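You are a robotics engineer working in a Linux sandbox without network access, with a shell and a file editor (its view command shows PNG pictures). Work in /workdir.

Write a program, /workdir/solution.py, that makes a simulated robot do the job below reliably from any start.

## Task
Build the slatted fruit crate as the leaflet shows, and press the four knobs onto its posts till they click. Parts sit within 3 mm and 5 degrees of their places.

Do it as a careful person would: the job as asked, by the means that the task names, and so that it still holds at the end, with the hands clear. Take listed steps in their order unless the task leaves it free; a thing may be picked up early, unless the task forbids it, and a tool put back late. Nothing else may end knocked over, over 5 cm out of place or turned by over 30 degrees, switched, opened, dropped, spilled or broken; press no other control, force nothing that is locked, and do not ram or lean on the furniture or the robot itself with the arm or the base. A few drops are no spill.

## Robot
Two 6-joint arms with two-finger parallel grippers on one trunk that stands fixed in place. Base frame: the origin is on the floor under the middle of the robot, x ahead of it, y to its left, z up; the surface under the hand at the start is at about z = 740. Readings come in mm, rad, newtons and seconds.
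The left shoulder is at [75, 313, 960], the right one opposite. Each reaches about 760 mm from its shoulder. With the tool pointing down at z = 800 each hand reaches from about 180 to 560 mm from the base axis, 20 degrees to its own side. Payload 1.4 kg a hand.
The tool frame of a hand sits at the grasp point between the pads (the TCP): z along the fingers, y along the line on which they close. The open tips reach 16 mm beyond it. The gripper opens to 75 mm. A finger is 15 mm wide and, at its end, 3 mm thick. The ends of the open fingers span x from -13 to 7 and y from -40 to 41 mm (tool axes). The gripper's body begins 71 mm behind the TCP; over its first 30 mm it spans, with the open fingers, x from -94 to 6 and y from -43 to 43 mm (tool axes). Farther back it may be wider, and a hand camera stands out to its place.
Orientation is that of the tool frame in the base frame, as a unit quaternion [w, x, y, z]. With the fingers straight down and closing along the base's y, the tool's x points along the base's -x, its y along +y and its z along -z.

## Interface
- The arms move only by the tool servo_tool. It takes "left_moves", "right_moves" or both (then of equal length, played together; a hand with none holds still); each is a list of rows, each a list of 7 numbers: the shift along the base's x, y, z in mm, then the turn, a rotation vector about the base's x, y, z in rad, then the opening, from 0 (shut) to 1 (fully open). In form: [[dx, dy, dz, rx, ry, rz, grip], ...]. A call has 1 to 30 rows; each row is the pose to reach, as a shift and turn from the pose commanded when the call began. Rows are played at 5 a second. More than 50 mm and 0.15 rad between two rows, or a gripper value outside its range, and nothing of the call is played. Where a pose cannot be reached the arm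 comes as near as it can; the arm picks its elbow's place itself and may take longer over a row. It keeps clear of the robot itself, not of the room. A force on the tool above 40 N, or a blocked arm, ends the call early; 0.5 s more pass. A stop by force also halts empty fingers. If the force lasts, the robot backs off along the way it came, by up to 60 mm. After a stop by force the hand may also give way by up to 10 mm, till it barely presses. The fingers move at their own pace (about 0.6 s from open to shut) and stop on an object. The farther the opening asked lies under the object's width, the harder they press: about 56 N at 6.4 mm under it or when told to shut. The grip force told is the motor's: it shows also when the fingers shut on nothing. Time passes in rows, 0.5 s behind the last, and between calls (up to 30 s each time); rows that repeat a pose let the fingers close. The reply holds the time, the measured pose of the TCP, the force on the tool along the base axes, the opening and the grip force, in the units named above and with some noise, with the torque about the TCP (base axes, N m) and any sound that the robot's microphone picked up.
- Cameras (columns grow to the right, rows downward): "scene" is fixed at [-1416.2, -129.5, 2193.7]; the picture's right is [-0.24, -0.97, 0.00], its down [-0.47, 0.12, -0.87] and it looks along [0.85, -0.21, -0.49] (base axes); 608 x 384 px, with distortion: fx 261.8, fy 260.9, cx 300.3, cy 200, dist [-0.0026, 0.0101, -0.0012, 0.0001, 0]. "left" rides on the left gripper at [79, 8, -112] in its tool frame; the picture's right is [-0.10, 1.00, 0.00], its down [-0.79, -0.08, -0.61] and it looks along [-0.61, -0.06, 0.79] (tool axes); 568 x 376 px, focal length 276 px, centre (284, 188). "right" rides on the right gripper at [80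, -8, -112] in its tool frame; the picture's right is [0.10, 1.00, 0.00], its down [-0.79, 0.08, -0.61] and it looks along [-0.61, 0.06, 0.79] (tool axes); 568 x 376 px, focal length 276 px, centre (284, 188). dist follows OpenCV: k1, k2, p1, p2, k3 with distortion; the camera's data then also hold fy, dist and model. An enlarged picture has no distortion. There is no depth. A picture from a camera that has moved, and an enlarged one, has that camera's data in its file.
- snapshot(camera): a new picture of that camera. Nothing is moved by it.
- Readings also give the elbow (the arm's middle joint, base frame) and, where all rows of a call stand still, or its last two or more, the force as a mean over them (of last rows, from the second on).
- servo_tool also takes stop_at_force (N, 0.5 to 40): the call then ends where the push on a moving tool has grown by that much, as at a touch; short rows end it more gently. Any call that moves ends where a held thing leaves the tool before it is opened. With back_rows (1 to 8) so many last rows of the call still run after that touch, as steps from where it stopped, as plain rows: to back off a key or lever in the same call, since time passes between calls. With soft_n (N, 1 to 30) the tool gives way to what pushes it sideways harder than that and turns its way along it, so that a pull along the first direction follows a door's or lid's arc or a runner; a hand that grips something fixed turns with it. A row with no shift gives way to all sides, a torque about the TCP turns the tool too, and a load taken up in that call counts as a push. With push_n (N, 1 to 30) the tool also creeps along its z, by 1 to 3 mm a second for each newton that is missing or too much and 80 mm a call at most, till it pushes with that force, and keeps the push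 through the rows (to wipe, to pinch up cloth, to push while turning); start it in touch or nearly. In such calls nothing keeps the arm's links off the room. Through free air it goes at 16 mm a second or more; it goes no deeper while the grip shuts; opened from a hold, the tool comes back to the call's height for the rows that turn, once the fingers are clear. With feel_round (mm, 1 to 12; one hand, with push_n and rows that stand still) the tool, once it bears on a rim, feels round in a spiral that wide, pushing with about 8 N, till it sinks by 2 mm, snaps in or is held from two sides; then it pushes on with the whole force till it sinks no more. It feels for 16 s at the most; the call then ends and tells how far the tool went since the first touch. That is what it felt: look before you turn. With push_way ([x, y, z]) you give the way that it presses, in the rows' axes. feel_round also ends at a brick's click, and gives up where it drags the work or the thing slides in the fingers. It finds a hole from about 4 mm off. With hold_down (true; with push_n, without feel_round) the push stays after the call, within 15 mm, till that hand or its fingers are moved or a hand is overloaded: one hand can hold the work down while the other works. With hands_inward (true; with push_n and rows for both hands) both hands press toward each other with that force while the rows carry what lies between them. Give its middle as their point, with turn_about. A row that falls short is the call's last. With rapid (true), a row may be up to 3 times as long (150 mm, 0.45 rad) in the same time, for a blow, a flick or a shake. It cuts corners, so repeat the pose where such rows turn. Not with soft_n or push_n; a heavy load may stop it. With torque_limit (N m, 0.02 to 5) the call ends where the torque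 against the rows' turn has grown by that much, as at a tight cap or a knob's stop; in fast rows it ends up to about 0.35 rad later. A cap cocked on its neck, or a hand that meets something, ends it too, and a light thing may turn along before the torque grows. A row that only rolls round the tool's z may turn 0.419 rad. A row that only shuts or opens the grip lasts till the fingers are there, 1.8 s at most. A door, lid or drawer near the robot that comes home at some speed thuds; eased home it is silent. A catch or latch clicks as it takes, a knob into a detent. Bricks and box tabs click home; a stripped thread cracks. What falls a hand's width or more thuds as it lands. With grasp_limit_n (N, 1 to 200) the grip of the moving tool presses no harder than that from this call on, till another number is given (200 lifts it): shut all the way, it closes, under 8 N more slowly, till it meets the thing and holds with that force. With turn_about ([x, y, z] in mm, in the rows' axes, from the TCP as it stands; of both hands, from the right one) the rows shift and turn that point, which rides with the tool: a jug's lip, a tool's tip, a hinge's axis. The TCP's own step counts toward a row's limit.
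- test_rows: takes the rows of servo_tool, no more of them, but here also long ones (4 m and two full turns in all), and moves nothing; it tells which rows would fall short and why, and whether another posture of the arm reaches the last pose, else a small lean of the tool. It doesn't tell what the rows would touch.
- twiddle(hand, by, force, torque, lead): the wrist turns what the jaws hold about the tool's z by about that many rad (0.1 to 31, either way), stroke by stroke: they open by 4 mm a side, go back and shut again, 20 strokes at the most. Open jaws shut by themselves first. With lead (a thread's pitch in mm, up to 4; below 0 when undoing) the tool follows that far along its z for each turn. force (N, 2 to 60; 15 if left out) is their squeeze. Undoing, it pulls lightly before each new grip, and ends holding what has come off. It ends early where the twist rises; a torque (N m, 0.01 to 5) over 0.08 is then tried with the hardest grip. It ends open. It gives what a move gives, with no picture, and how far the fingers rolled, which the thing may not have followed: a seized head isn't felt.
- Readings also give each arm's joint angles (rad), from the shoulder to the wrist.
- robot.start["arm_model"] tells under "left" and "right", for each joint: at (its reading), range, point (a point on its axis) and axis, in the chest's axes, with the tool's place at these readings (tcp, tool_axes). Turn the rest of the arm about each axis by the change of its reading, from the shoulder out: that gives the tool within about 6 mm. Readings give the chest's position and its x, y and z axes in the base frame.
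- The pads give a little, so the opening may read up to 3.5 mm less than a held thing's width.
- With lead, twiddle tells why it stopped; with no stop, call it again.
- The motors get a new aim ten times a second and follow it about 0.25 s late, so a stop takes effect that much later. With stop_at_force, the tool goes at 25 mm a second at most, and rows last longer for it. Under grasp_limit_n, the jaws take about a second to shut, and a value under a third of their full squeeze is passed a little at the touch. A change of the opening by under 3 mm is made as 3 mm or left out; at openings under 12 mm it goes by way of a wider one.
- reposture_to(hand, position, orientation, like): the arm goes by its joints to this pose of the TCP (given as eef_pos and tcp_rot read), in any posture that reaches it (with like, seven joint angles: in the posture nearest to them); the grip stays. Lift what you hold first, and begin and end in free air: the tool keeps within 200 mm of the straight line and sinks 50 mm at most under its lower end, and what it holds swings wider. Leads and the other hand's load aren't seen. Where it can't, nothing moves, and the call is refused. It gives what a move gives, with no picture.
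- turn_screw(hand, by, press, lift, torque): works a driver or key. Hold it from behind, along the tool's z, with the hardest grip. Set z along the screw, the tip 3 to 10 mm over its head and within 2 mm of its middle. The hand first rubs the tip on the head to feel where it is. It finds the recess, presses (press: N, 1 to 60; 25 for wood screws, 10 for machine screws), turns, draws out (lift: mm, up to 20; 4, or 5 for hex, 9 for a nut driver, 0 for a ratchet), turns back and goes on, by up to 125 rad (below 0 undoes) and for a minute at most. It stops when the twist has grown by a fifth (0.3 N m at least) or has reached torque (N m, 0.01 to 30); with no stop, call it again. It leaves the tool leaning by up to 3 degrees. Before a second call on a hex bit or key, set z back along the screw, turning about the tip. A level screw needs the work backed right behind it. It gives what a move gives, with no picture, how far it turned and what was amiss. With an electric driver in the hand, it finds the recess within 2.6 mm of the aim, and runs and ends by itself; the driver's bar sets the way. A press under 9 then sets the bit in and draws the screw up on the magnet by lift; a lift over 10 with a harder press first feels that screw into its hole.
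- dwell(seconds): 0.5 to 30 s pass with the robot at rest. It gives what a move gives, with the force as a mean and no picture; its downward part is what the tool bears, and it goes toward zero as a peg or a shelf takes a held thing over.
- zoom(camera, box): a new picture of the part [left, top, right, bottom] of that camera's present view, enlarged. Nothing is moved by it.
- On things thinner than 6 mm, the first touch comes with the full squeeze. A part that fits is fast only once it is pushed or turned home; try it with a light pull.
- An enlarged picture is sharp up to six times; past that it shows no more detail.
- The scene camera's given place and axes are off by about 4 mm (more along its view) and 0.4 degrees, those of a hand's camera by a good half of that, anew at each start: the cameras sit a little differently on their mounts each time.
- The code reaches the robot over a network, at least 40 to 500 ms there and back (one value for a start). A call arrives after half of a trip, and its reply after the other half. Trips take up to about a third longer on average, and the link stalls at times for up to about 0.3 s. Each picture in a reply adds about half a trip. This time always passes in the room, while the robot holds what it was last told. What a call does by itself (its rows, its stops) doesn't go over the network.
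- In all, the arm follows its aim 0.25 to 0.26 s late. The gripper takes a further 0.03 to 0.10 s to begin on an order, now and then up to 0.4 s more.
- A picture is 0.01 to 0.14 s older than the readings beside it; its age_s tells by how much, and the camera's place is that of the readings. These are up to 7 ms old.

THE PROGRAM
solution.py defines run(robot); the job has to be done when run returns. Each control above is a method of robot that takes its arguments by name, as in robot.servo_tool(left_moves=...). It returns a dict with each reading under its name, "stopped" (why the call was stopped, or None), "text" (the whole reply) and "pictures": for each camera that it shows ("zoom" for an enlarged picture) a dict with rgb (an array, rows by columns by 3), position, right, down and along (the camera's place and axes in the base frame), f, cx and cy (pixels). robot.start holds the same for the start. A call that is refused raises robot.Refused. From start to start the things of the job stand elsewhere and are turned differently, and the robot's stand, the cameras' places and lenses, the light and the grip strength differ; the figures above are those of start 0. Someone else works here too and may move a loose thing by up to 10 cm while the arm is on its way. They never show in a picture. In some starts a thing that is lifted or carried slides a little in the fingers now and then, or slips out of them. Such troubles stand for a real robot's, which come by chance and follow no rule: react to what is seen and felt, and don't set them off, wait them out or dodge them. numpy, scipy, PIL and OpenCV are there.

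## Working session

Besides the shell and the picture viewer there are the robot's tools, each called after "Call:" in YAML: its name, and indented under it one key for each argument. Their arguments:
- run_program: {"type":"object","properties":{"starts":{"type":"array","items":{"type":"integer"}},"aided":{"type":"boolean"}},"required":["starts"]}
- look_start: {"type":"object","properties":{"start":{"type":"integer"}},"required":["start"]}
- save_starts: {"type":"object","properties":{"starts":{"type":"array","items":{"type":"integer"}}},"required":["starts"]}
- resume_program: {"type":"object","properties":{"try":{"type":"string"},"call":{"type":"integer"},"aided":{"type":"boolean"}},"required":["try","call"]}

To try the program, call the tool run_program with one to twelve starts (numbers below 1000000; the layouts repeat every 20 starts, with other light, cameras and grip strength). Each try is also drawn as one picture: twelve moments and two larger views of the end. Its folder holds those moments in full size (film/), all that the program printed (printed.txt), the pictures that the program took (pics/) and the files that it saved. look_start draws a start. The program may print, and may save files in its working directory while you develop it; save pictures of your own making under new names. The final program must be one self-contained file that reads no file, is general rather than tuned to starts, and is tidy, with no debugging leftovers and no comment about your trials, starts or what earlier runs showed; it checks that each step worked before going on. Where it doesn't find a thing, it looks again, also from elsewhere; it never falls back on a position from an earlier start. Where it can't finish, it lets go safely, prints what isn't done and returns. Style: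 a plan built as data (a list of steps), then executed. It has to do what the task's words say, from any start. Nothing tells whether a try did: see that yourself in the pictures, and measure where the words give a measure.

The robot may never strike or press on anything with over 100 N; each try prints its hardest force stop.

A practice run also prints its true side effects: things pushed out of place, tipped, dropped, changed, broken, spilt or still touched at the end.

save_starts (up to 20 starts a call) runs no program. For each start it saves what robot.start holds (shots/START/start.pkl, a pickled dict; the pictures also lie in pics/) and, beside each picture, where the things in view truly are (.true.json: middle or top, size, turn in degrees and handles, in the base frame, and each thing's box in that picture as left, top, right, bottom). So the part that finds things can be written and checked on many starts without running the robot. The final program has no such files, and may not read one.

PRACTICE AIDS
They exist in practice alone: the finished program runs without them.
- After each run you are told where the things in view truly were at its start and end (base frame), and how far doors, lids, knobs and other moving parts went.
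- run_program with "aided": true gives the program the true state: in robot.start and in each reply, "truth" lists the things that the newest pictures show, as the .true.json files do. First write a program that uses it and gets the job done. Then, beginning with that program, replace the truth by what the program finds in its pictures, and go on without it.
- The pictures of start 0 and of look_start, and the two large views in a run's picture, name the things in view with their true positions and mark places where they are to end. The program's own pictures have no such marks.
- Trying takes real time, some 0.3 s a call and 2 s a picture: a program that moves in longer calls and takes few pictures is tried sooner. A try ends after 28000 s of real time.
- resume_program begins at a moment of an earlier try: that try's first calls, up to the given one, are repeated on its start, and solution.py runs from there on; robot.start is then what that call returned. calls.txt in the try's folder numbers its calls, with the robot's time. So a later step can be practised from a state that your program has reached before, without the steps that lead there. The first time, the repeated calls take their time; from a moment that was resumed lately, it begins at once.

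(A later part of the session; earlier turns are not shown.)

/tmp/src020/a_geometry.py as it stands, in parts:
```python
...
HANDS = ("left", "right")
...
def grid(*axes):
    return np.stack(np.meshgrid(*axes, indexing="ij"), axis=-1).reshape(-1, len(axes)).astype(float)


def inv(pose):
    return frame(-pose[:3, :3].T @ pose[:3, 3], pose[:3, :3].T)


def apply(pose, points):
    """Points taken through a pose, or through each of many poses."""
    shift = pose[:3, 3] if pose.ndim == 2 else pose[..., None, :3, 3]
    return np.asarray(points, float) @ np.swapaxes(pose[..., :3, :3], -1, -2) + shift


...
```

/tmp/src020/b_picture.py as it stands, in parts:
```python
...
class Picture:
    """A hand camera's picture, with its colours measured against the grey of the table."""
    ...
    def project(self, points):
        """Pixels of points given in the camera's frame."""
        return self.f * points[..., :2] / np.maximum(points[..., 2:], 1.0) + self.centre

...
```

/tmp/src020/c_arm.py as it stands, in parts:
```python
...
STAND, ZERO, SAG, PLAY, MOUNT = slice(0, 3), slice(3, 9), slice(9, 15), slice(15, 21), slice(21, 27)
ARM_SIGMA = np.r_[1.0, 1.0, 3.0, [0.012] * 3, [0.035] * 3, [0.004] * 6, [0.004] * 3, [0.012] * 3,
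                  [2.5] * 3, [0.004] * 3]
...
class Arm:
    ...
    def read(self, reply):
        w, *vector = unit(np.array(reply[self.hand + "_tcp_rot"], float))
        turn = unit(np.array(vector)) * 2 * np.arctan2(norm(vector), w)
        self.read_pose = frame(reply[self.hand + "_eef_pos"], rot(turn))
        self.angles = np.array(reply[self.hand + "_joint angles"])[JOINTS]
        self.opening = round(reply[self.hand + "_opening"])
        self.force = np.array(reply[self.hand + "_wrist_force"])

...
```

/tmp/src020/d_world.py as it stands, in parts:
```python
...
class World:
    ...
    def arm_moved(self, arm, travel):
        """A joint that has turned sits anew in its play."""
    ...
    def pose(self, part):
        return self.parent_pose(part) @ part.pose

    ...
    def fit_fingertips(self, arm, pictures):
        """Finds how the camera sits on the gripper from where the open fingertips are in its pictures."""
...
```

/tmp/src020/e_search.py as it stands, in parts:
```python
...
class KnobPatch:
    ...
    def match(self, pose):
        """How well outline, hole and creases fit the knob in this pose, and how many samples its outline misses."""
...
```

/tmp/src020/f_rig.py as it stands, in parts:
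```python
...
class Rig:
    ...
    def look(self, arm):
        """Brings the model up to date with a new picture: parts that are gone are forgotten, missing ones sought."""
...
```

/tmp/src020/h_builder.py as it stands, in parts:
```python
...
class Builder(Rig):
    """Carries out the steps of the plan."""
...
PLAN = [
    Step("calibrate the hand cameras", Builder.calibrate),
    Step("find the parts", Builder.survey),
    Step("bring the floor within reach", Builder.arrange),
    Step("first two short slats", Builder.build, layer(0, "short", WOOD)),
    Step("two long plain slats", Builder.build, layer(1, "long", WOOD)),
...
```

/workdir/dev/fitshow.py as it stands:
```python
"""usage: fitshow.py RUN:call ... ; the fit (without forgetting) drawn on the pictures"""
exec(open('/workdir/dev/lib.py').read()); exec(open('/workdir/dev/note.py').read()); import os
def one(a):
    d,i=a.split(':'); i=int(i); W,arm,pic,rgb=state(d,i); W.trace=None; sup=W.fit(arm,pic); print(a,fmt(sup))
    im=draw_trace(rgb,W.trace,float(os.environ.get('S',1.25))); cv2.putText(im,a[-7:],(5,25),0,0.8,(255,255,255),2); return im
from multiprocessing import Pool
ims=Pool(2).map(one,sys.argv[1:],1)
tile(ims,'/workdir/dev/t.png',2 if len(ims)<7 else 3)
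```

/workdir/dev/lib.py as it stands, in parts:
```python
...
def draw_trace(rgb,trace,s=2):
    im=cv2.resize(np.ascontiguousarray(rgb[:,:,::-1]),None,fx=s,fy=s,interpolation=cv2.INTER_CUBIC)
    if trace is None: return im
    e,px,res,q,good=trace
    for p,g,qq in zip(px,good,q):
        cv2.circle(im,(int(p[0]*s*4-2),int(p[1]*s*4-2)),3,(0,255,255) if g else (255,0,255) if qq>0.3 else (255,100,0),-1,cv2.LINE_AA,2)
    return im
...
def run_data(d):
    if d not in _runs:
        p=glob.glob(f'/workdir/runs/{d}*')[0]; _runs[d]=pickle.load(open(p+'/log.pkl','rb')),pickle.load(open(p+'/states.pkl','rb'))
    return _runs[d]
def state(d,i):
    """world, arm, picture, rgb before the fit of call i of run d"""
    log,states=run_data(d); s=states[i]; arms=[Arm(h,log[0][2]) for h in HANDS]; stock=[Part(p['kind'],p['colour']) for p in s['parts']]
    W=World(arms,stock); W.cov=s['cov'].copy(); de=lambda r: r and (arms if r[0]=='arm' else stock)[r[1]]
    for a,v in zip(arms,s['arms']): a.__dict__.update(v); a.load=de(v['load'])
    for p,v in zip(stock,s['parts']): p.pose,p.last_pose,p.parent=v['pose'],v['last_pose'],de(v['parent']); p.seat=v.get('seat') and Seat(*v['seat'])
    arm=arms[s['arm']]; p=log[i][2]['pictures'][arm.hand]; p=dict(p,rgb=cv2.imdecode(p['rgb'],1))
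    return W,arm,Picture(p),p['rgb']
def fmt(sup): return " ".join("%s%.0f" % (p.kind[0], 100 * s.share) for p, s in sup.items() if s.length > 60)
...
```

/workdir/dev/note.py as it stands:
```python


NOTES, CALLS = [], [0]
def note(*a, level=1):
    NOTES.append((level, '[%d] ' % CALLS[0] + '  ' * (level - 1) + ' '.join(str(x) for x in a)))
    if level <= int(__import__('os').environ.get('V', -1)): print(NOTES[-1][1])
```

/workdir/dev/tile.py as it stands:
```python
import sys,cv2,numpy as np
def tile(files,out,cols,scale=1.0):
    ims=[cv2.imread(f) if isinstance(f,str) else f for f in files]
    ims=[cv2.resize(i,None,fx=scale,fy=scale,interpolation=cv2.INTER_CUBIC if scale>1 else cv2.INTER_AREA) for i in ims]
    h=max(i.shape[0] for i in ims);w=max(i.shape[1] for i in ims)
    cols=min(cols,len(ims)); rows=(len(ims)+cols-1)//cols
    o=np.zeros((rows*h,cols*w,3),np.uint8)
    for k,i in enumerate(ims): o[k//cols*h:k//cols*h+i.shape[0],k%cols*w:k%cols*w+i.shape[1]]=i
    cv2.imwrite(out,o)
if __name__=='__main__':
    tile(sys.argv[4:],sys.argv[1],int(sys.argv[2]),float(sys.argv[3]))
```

View /workdir/dev/t.png

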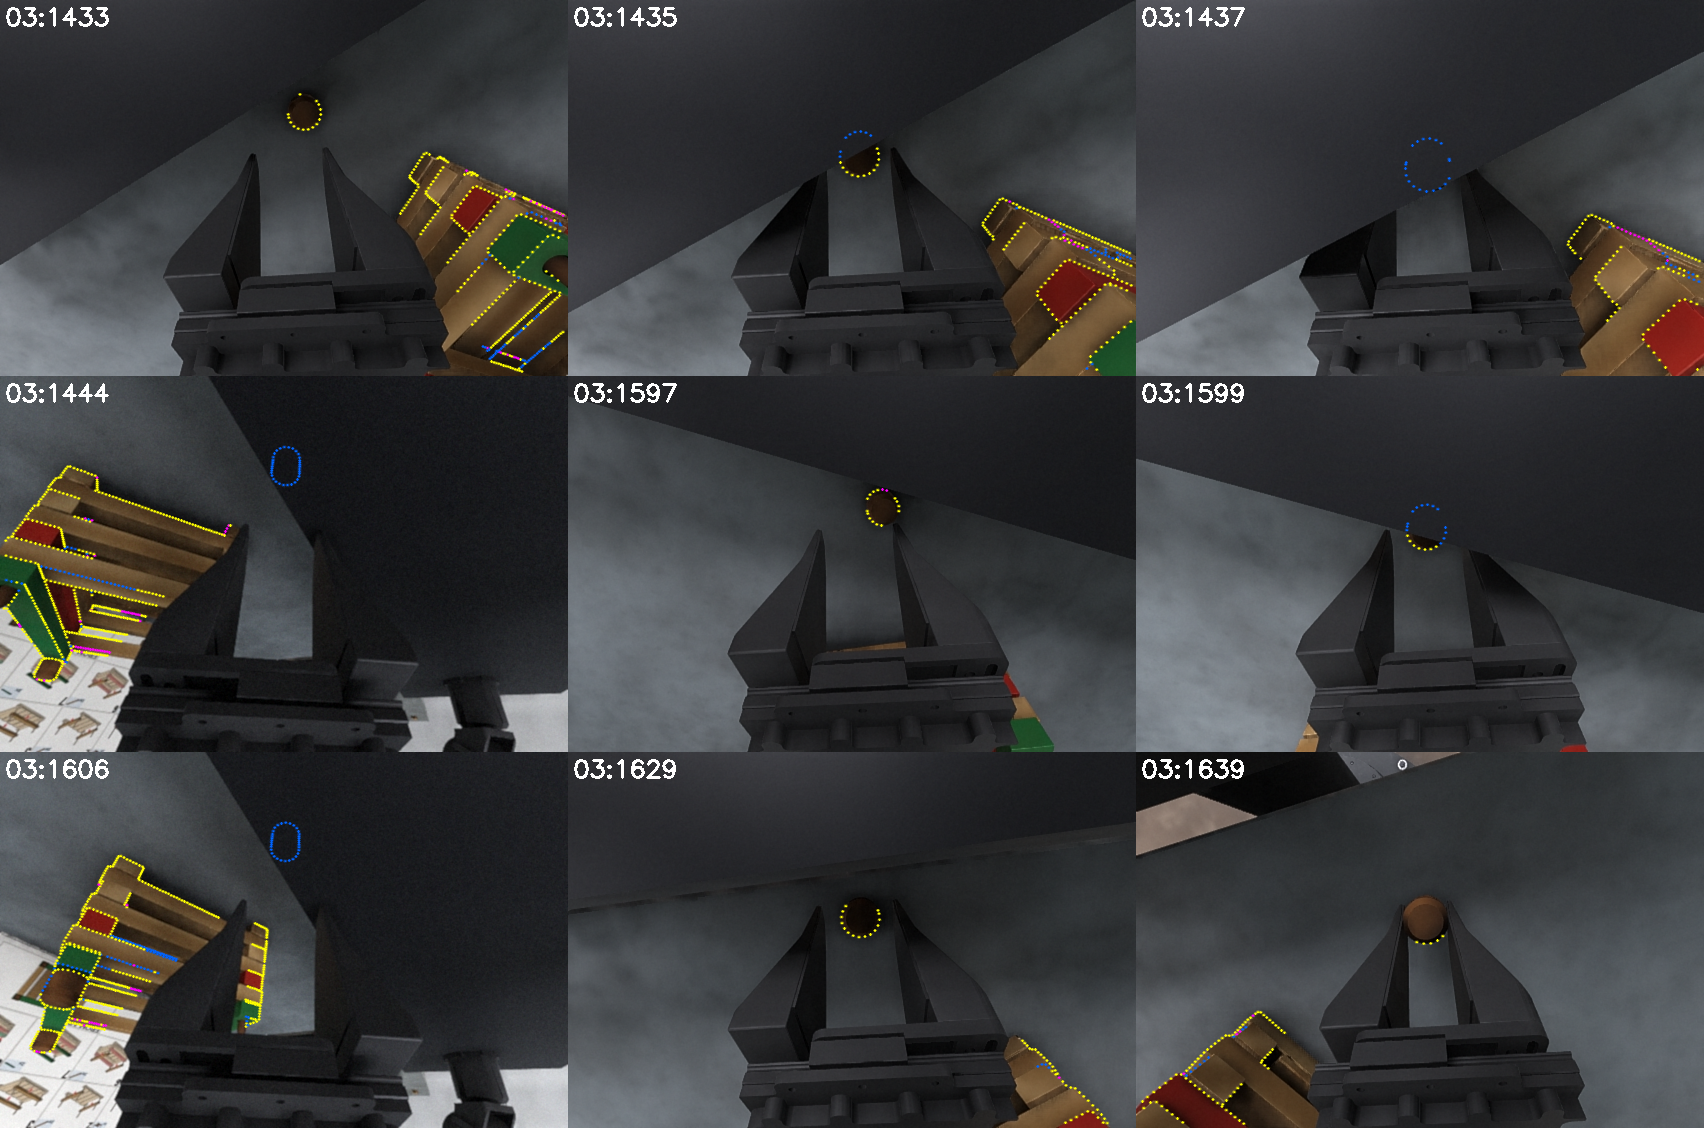

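```bash
cd /workdir && export OMP_NUM_THREADS=1 OPENBLAS_NUM_THREADS=1 && cat dev/recorder.py dev/surveys.py; S=1.4 python3 dev/fitshow.py 020_start614:{22,24,26,28,30,33}; head -22 runs/020_start601/notes.txt | cut -c1-150
```

```text
class Recorder:
    """DEV: logs all calls for replay."""
    def __init__(self, robot):
        self.robot, self.start, self.Refused, self.log = robot, robot.start, robot.Refused, []
        self.log.append(('start', {}, robot.start))
    def __getattr__(self, name):
        def call(**kw):
            r = getattr(self.robot, name)(**kw)
            CALLS[0] += 1
            k = dict(r)
            k['pictures'] = {n: dict(p, rgb=cv2.imencode('.png', p['rgb'])[1]) for n, p in r.get('pictures', {}).items()}
            self.log.append((name, kw, k))
            return r
        return call
    def save(self):
        import pickle
        pickle.dump(self.log, open('log.pkl', 'wb'))
        open('notes.txt', 'w').write('\n'.join(l for _, l in NOTES) + '\n')


np.set_printoptions(precision=2, suppress=True, linewidth=200)
real_run = run
def run(robot):
    import time
    robot = Recorder(robot); t = time.process_time()
    try:
        real_run(robot)
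    finally:
        print('calls', CALLS[0], 'cpu %.0f' % (time.process_time() - t), 'sim %.0f' % robot.log[-1][2].get('time_s', 0))
        robot.save()


STATES = {}
def _ref(W, t): return None if t is None else ('arm', W.arms.index(t)) if t in W.arms else ('part', W.stock.index(t))
def _spy(W, arm, picture, *a, _fit=World.fit, **k):
    if CALLS[0] not in STATES:
        STATES[CALLS[0]] = dict(arm=W.arms.index(arm), cov=W.cov.copy(),
          arms=[dict(errors=x.errors.copy(), angles=x.angles, read_pose=x.read_pose, opening=x.opening, grip=x.grip, load=_ref(W, x.load)) for x in W.arms],
          parts=[dict(kind=p.kind, colour=p.colour, pose=p.pose, last_pose=p.last_pose, seat=p.seat and tuple(p.seat), parent=_ref(W, p.parent)) for p in W.stock])
    return _fit(W, arm, picture, *a, **k)
World.fit = _spy
def _table(self, *a, _init=Table.__init__):
    _init(self, *a); cv2.imwrite('table.png', self.top * 255)
Table.__init__ = _table
def _save(self, _save=Recorder.save):
    import pickle
    _save(self); pickle.dump(STATES, open('states.pkl', 'wb'))
Recorder.save = _save
"""feeds the logged survey pictures to the present src and compares with the truth"""
exec(open('/workdir/dev/lib.py').read()); exec(open('/workdir/dev/note.py').read())
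import re,os
def one(d):
    log=pickle.load(open(d+'/log.pkl','rb')); s=int(d.split('start')[1]); notes=open(d+'/notes.txt').read()
    m=re.search(r'\[(\d+)\] (crate place|FAIL)(?! find the parts: the)',notes); end=int(m.group(1)) if m else len(log)-1
    states=pickle.load(open(d+'/states.pkl','rb'))
    class RB:
        start=log[0][2]
        def snapshot(self,camera): return self.now
    rb=RB(); b=Builder(rb,PLAN); W=b.world; NOTES.clear()
    def dec(r): return dict(r,pictures={n:dict(p,rgb=cv2.imdecode(p['rgb'],1)) for n,p in r['pictures'].items()})
    if not os.environ.get('OLD'):
      for arm in b.arms:
        ps=[Picture(dec(r)['pictures'][arm.hand]) for n,kw,r in log[1:end+1] if n=='snapshot' and kw['camera']==arm.hand][:4]
        if len(ps)==4 and not W.fit_fingertips(arm,ps): print('tips rejected')
    views=[]
    for i,(n,kw,r) in enumerate(log[:end+1]):
        CALLS[0]=i
        if n=='servo_tool':
            arm=b.arms[0 if 'left_moves' in kw else 1]; before=arm.angles
            for a in b.arms: a.read(r)
            W.arm_moved(arm,arm.angles-before)
        elif n=='snapshot' and i in states:
            rb.now=dec(r); b.look(b.arms[HANDS.index(kw['camera'])])
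            if len(W.parts)==17 and i>=26: break
    T=truth_parts(s); err=[]; bad=[]
    for p in W.parts:
        e=min((norm((p.pose-t[2])[:2,3]) for t in T if t[:2]==(p.kind,p.colour)),default=0)
        if p.kind!='knob' or e<40: err.append(e)
    return '%s calls %d found %d err mean %.0f max %.0f amiss %d gone %d zero0 %s'%(d[-12:],i,len(W.parts),np.mean(err),np.max(err),sum('amiss' in l for _,l in NOTES),sum('gone' in l for _,l in NOTES),np.degrees([a.errors[ZERO][0] for a in b.arms]))
if __name__=='__main__':
    from multiprocessing import Pool
    for r in Pool(2).imap(one,sorted(sum((glob.glob('/workdir/runs/'+a+'*') for a in sys.argv[1:]),[]))): print(r,flush=True)
020_start614:22 l96 l96 l91 k100
020_start614:28 l100 l96 l84 l60
020_start614:33 l77 l43 l53 l54 l100 l78 k100
020_start614:24 l99 l99 l99 l100 l97
020_start614:26 l100 l92 l98 k100 k100
020_start614:30 l96 l100 l82 l91 l98
[9] mount [ 3.35 -1.52 -1.05] (array([213.7, 164.2, 361.8, 152.7]), array([5.4, 3.8, 2.2, 5.2]), np.float64(3.2))
[18] mount [-0.12 -0.8  -2.05] (array([210.8, 146.9, 361.1, 158.6]), array([ 2.7, -1.8,  0.7, -2.8]), np.float64(1.4))
[20]   found crate [534. -38. 740.] 1.0 
[20] gone {crate: array([1647.  ,    0.21])}
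[20]   found long green slat [ 515. -344.  749.] -178.0 
[20]   found long red slat [ 546. -290.  749.] 3.0 
[20]   found knob [373. 210. 752.] 123.0 
[20]   found knob [363.  84. 752.] 32.0 
[20]   found knob [418. 464. 752.] 81.0 
[20]   found knob [364. 409. 752.] 38.0 
[20] gone {knob: array([116.78,   0.33])}
[20]   look r [ 6.6 -6.4 -0.6] l60 l99 k100 k100 k79
[22]   found crate [538. -25. 740.] 91.0 
[22]   found knob [351.  -9. 752.] 83.0 
[22]   look r [ 8.1  3.3 -3. ] l100 l100 c90 k100
[24]   found long green slat [ 557. -551.  749.] 155.0 
[24]   found long plain slat [ 545. -217.  749.] 9.0 
[24]   look r [ 2.6  4.8 -1.4] l100 l100 l94 l94
[26]   found long red slat [ 532. -446.  749.] -1.0 
[26]   look r [-0.  -1.7  0.1] c89 l82 l98 k100 l100
[28]   look r [-1.   2.1  2.9] c95 l57 l94 l99 l99 l100
[30]   found long plain slat [ 619. -386.  749.] -177.0 
```

View /workdir/dev/t.png

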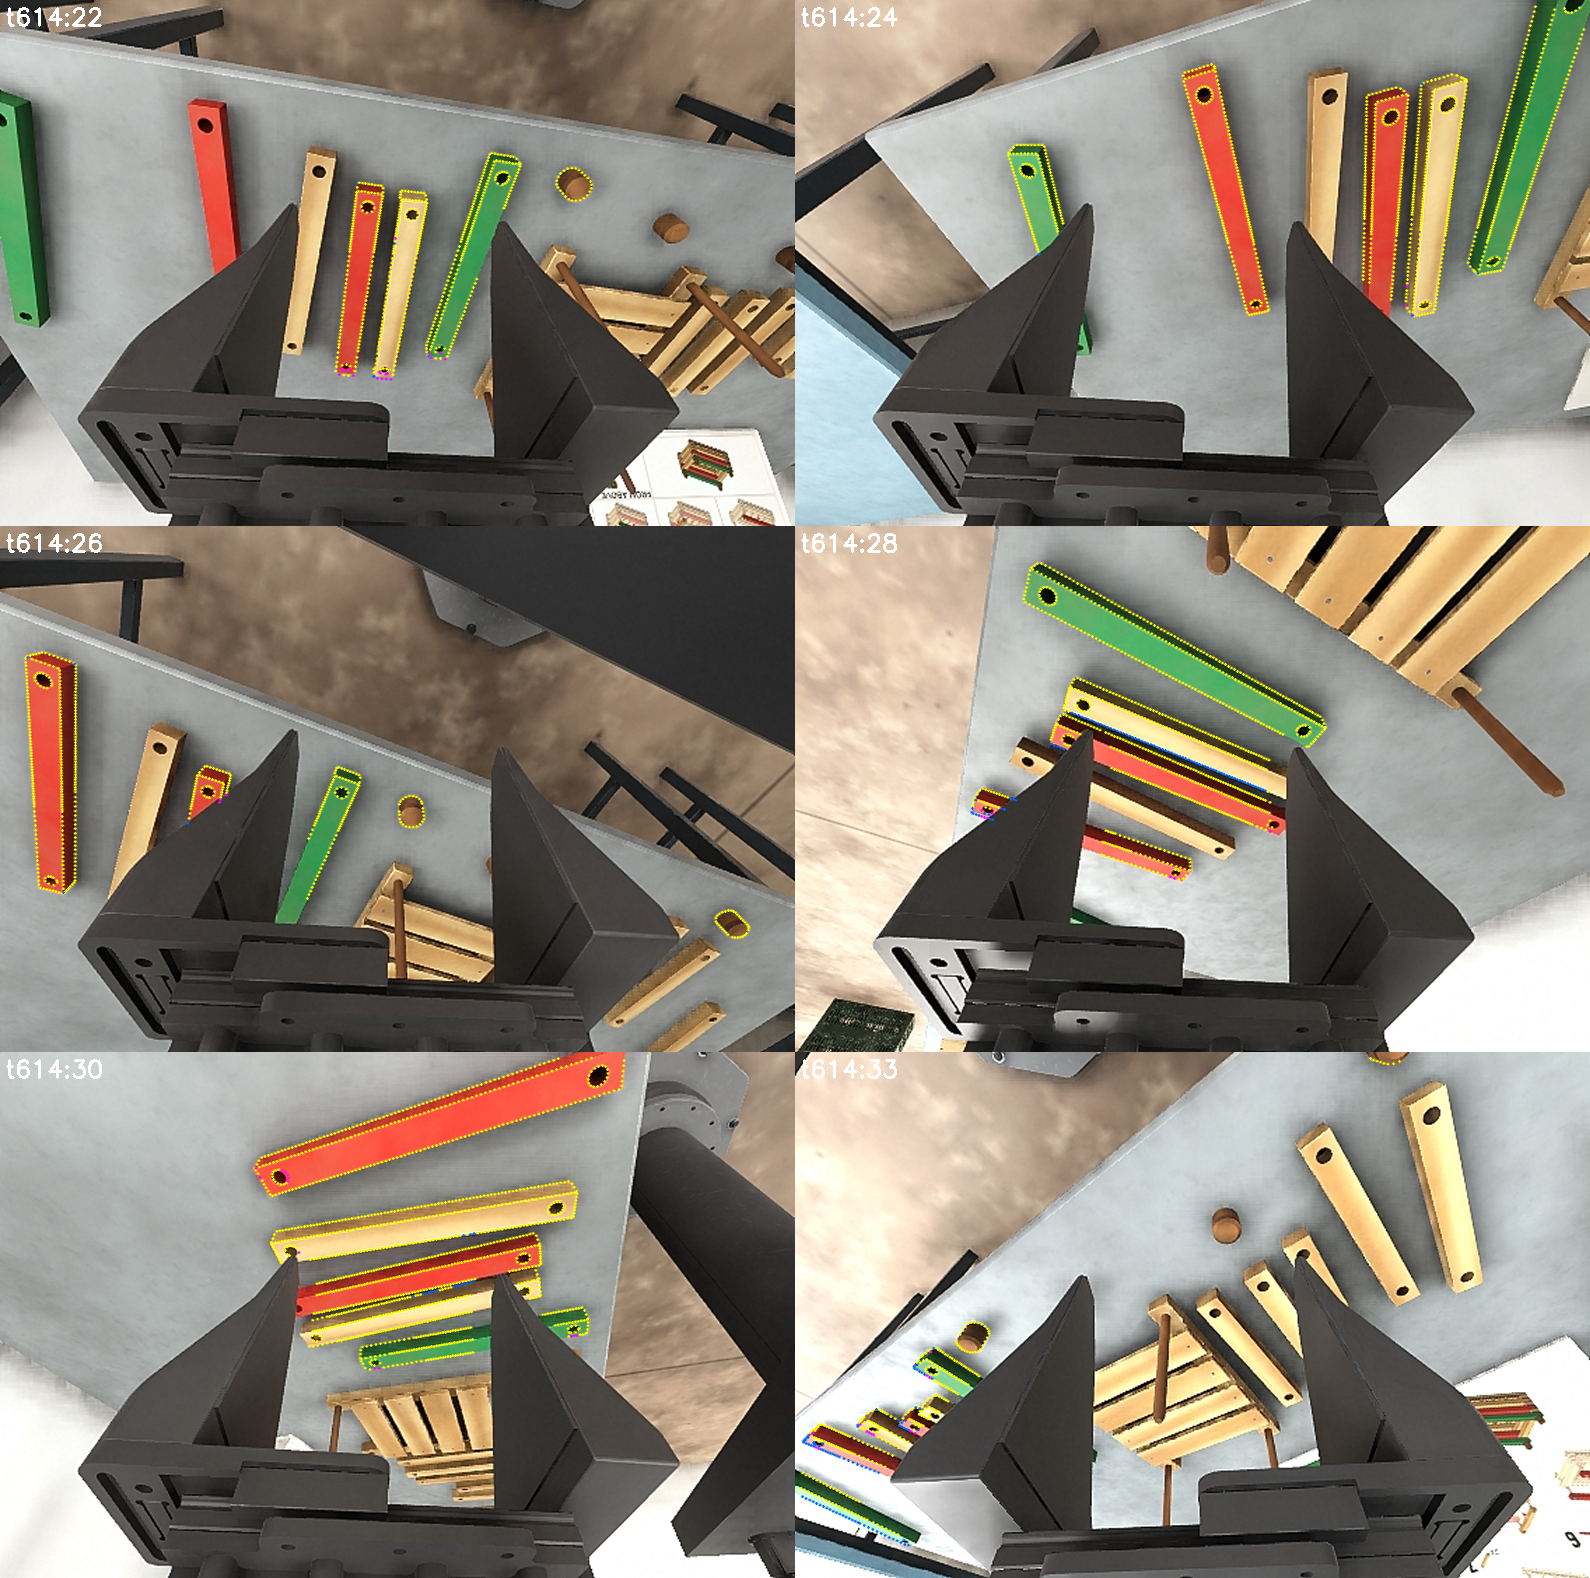

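```bash
cd /workdir && export OMP_NUM_THREADS=1 OPENBLAS_NUM_THREADS=1 && cat > dev/first.py <<'E'
"""usage: first.py RUN last ; replays the survey and prints each fit's effect"""
exec(open('/workdir/dev/lib.py').read()); exec(open('/workdir/dev/note.py').read())
log,states=run_data(sys.argv[1]); end=int(sys.argv[2])
class RB:
    start=log[0][2]
    def snapshot(self,camera): return self.now
rb=RB(); b=Builder(rb,PLAN); W=b.world
def dec(r): return dict(r,pictures={n:dict(p,rgb=cv2.imdecode(p['rgb'],1)) for n,p in r['pictures'].items()})
for arm in b.arms:
    W.fit_fingertips(arm,[Picture(dec(r)['pictures'][arm.hand]) for n,kw,r in log[1:19] if n=='snapshot' and kw['camera']==arm.hand][:4])
ims=[]
def spy(arm,pic,_fit=W.fit):
    W.trace=None; s=_fit(arm,pic)
    if W.parts:
        print(CALLS[0],fmt(s),'scores',W.scores,'zero',arm.errors[ZERO]*100,'mount',arm.errors[MOUNT]*(1,1,1,100,100,100),'chi %.0f'%((arm.errors/ARM_SIGMA)**2).sum())
        if len(sys.argv)>3: print('   ',[(p.kind[0],*p.pose[:2,3].round(0).astype(int).tolist()) for p in W.parts])
        ims.append(draw_trace(rb.now['pictures'][arm.hand]['rgb'],W.trace,1.4))
    return s
W.fit=spy
for i,(n,kw,r) in enumerate(log[:end+1]):
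    CALLS[0]=i
    if n=='servo_tool':
        arm=b.arms[0 if 'left_moves' in kw else 1]; before=arm.angles
        for a in b.arms: a.read(r)
        W.arm_moved(arm,arm.angles-before)
    elif n=='snapshot' and i in states or i==20:
        rb.now=dec(r); b.look(b.arms[HANDS.index(kw['camera'])])
tile(ims[:6],'/workdir/dev/t.png',2)
E
python3 dev/first.py 020_start614 20 v; cp dev/t.png dev/t2.png; python3 dev/first.py 020_start601 22 v; cat dev/note.py
```

```text
20 l100 scores [15.84 15.82] zero [-0.    0.25  0.28  3.37 -0.8   0.38] mount [ 1.33  0.11  0.32  0.04  0.1  -0.11] chi 2
    [('l', 470, -213)]
20 l100 l99 scores [42.58 38.92] zero [-0.    0.39  0.43  5.12 -1.76  5.2 ] mount [ 1.25  0.11  0.29  0.04  0.16 -0.1 ] chi 6
    [('l', 454, -220), ('l', 500, -335)]
20 l97 l99 l94 scores [21.97] zero [-0.01  0.72  0.59  1.1  -0.54 10.66] mount [ 0.83  0.89 -3.58 -1.57  2.46  3.11] chi 128
    [('l', 457, -226), ('l', 491, -344), ('l', 497, -299)]
20 l99 l99 l94 k100 k100 k61 k54 scores [70.78] zero [-0.01  0.72  0.6   1.26 -0.08 10.6 ] mount [ 0.79  0.7  -4.09 -1.88  2.75  3.27] chi 150
    [('l', 456, -228), ('l', 490, -346), ('l', 497, -301), ('k', 348, -142), ('k', 396, 297), ('k', 422, 227), ('k', 433, -129)]
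20 l99 l99 l93 k100 k100 scores [70.77] zero [-0.01  0.73  0.61  1.24 -0.06 10.58] mount [ 0.79  0.72 -4.1  -1.87  2.75  3.27] chi 150
    [('l', 456, -228), ('l', 490, -346), ('l', 497, -301), ('k', 348, -143), ('k', 396, 296)]
20 c21 scores [-20.3  -21.21 -20.49] zero [-0.    0.44  0.29 -1.94  1.59  0.44] mount [-0.14 -0.77 -1.94 -0.03 -0.06  0.13] chi 2
    [('c', 551, -41)]
20 l61 scores [-8.51 14.81 -6.53] zero [-0.   -0.32 -0.27 -1.05 -0.18  0.03] mount [-0.09 -0.8  -2.07 -0.05 -0.06  0.14] chi 1
    [('l', 526, -340)]
20 l60 l99 scores [42.37 42.49] zero [ 0.   -0.13 -0.14 -1.69 -0.08 -2.16] mount [-0.08 -0.78 -2.01 -0.04 -0.09  0.13] chi 2
    [('l', 533, -335), ('l', 554, -286)]
20 l60 l99 k100 k100 k33 k79 scores [47.74] zero [ 0.01 -0.29 -0.26 -1.14 -0.52 -6.53] mount [ 0.01 -1.07 -1.5  -0.14 -0.36 -0.06] chi 6
    [('l', 542, -326), ('l', 561, -275), ('k', 355, 215), ('k', 352, 86), ('k', 384, 477), ('k', 335, 408)]
20 l60 l99 k100 k100 k79 scores [48.59] zero [ 0.01 -0.3  -0.26 -1.11 -0.54 -6.53] mount [ 0.03 -1.07 -1.47 -0.13 -0.38 -0.07] chi 6
    [('l', 542, -326), ('l', 561, -275), ('k', 355, 215), ('k', 352, 86), ('k', 335, 408)]
22 l94 l96 scores [17.7  17.7  25.21] zero [ 0.04  0.19 -0.6  -2.04 -0.11 -4.49] mount [ 0.26 -0.54 -0.44  0.22 -0.99 -0.07] chi 15
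    [('l', 535, -329), ('l', 555, -279), ('k', 360, 216), ('k', 354, 87), ('k', 345, 409)]
22 c91 l99 l100 scores [59.23 59.   59.1 ] zero [ 0.06  1.5  -1.61 -1.51 -0.98 -3.47] mount [ 0.23 -0.38  0.03  0.32 -1.22 -0.06] chi 23
    [('c', 554, -14), ('l', 534, -326), ('l', 554, -276), ('k', 364, 224), ('k', 357, 94), ('k', 352, 419)]
22 c90 l100 l100 k100 scores [66.69] zero [ 0.06  1.67 -1.66 -1.41 -1.05 -3.11] mount [ 0.33 -0.33  0.2   0.35 -1.36 -0.06] chi 27
    [('c', 554, -15), ('l', 534, -326), ('l', 554, -276), ('k', 366, 224), ('k', 358, 94), ('k', 352, -5), ('k', 353, 420)]


NOTES, CALLS = [], [0]
def note(*a, level=1):
    NOTES.append((level, '[%d] ' % CALLS[0] + '  ' * (level - 1) + ' '.join(str(x) for x in a)))
    if level <= int(__import__('os').environ.get('V', -1)): print(NOTES[-1][1])
```

View /workdir/dev/t2.png

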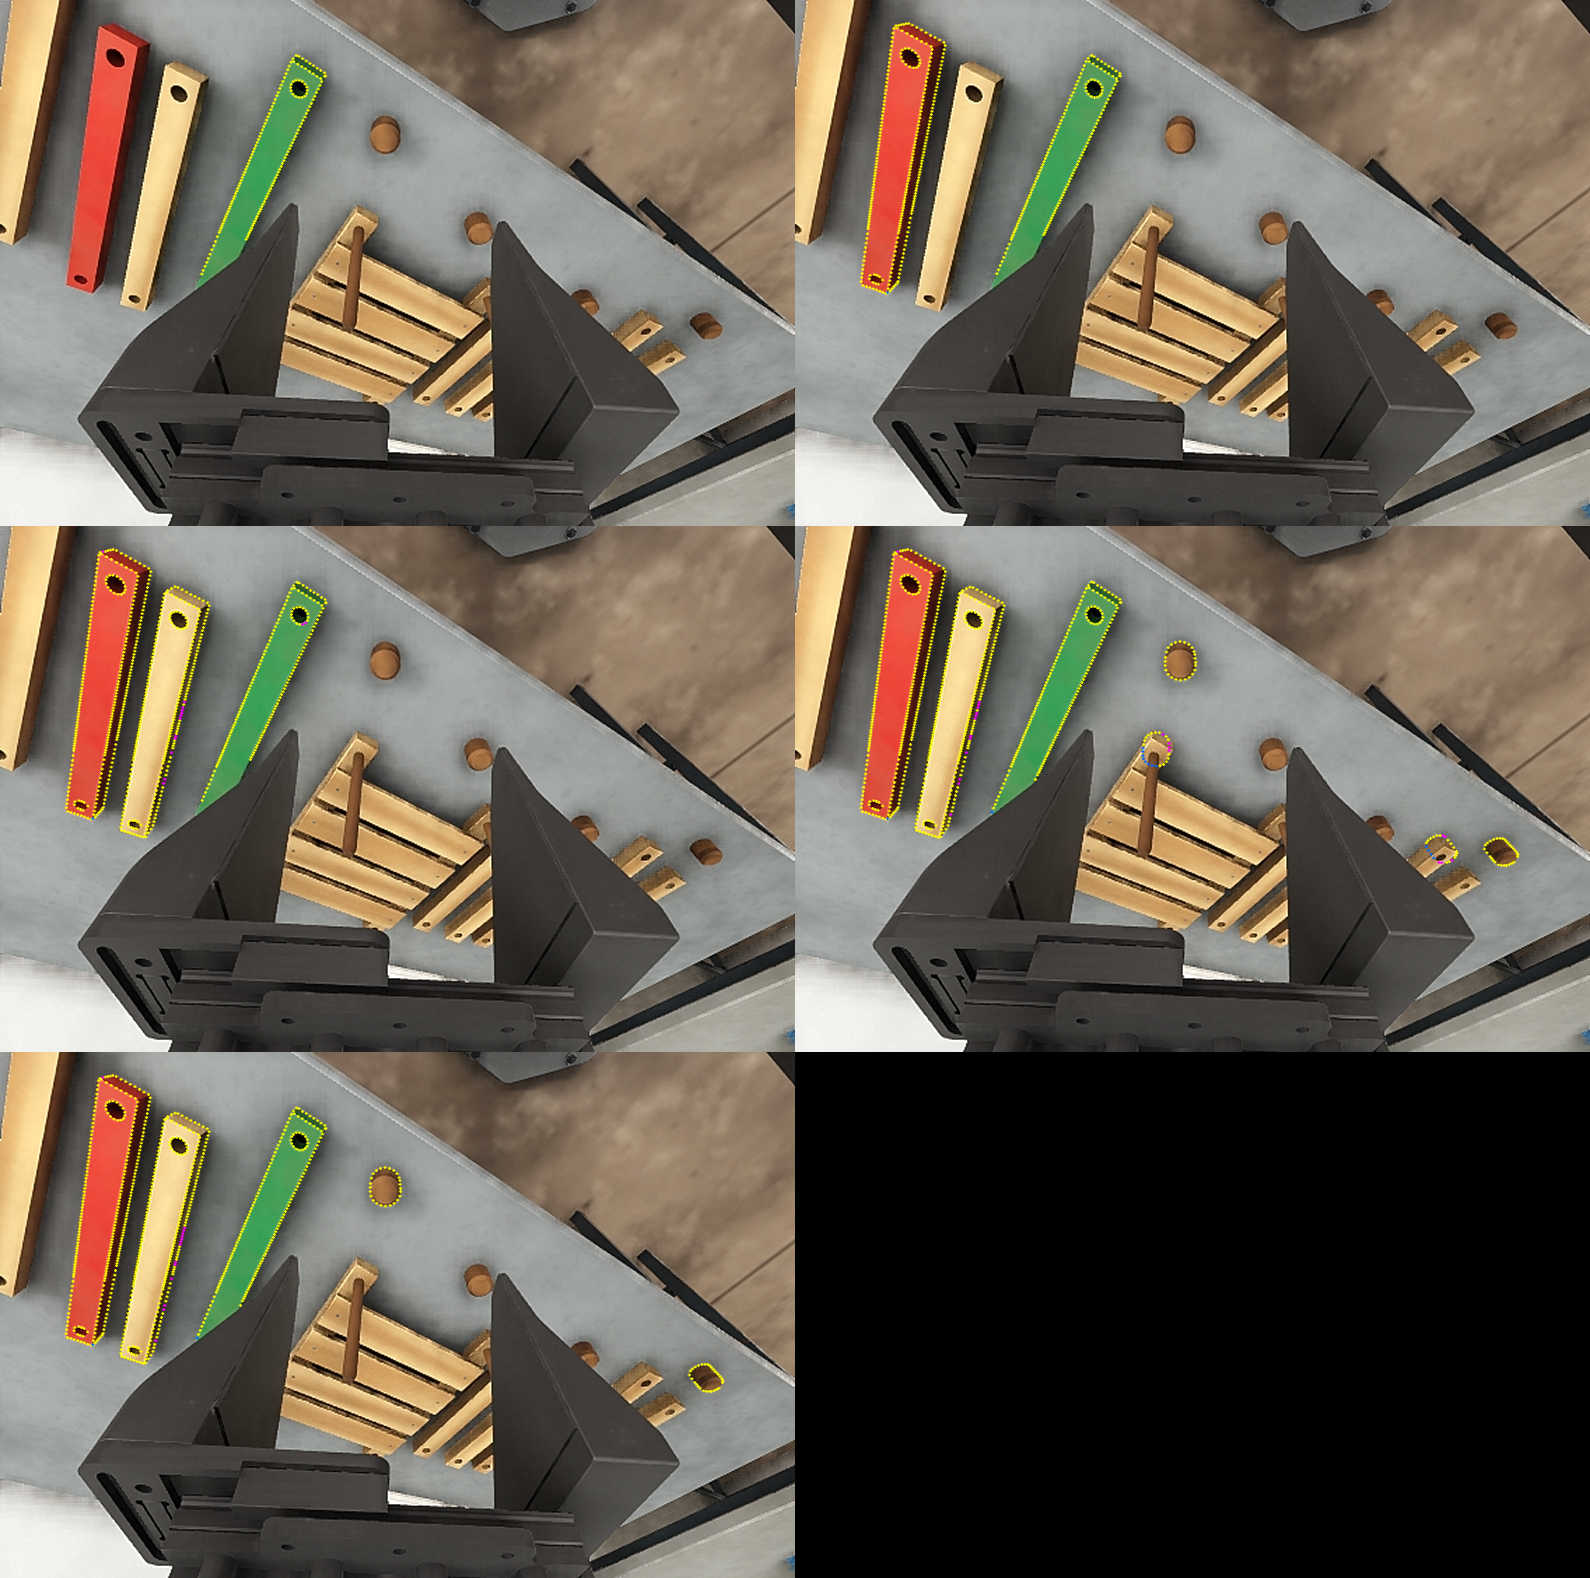

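```bash
cd /workdir && export OMP_NUM_THREADS=1 OPENBLAS_NUM_THREADS=1 && cat > /tmp/e.py <<'E'
exec(open('/workdir/dev/lib.py').read()); import re,os
rows={0:[],1:[]}; seen=set()
for d in sorted(glob.glob('/workdir/runs/*')):
    if not os.path.exists(d+'/notes.txt') or d.split('start')[1] in seen: continue
    ls=[l for l in open(d+'/notes.txt') if re.match(r'\[\d+\] mount',l)]
    if len(ls)!=2 or int(os.path.basename(d)[:3])<14: continue
    seen.add(d.split('start')[1])
    for a,l in enumerate(ls):
        m=re.findall(r'array\(\[(.*?)\]\)',l); rows[a].append([float(x) for x in m[1].split(',')])
for a in rows:
    r=np.array(rows[a]); print(a,len(r),'mean',r.mean(0),'sd',r.std(0))
    print('  u',(r[:,0]+r[:,2]).mean()/2,'sep',(r[:,2]-r[:,0]).mean(),(r[:,2]-r[:,0]).std(),'v',(r[:,1]+r[:,3]).mean()/2,((r[:,1]+r[:,3])/2).std(),'roll',(r[:,3]-r[:,1]).mean(),(r[:,3]-r[:,1]).std())
W,arm,pic,rgb=state('020_start614',22)
for t in [(7,39.4,11),(6,39.4,11),(7,38.4,11),(7,39.4,10),(5.5,39,10.5),(6,39,10)]:
    p=pic.project(apply(inv(arm.mount),grid([t[0]],[-t[1],t[1]],[t[2]]))); print(t,p.ravel(),'sep',p[1,0]-p[0,0],'v',p[:,1].mean())
E
python3 /tmp/e.py; ls runs | tr '\n' ' '
```

```text
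002_start1 003_start0 004_start0 004_start1 004_start1002 004_start2 004_start20 004_start3 004_start4 004_start41 004_start5 004_start6 004_start7 004_start77773 005_start0 006_start0 007_start1 007_start4 007_start6 008_start2 009_start7 010_start1 011_start1 012_start1 013_start100 013_start103 013_start110 013_start117 014_start103 015_start200 015_start202 015_start203 015_start204 015_start205 015_start206 015_start208 015_start209 015_start211 015_start212 015_start213 015_start214 016_start202 016_start208 016_start212 017_start301 017_start305 017_start307 017_start310 017_start315 017_start316 017_start318 017_start319 018_start402 018_start405 018_start410 018_start416 019_start500 019_start503 019_start505 019_start507 019_start508 019_start509 019_start513 019_start515 019_start516 019_start517 019_start518 019_start519 020_start601 020_start602 020_start603 020_start604 020_start606 020_start607 020_start608 020_start609 020_start610 020_start611 020_start612 020_start614 Traceback (most recent call last):
  File "/tmp/e.py", line 9, in <module>
    m=re.findall(r'array\(\[(.*?)\]\)',l); rows[a].append([float(x) for x in m[1].split(',')])
                                                                             ~^^^
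IndexError: list index out of range
```

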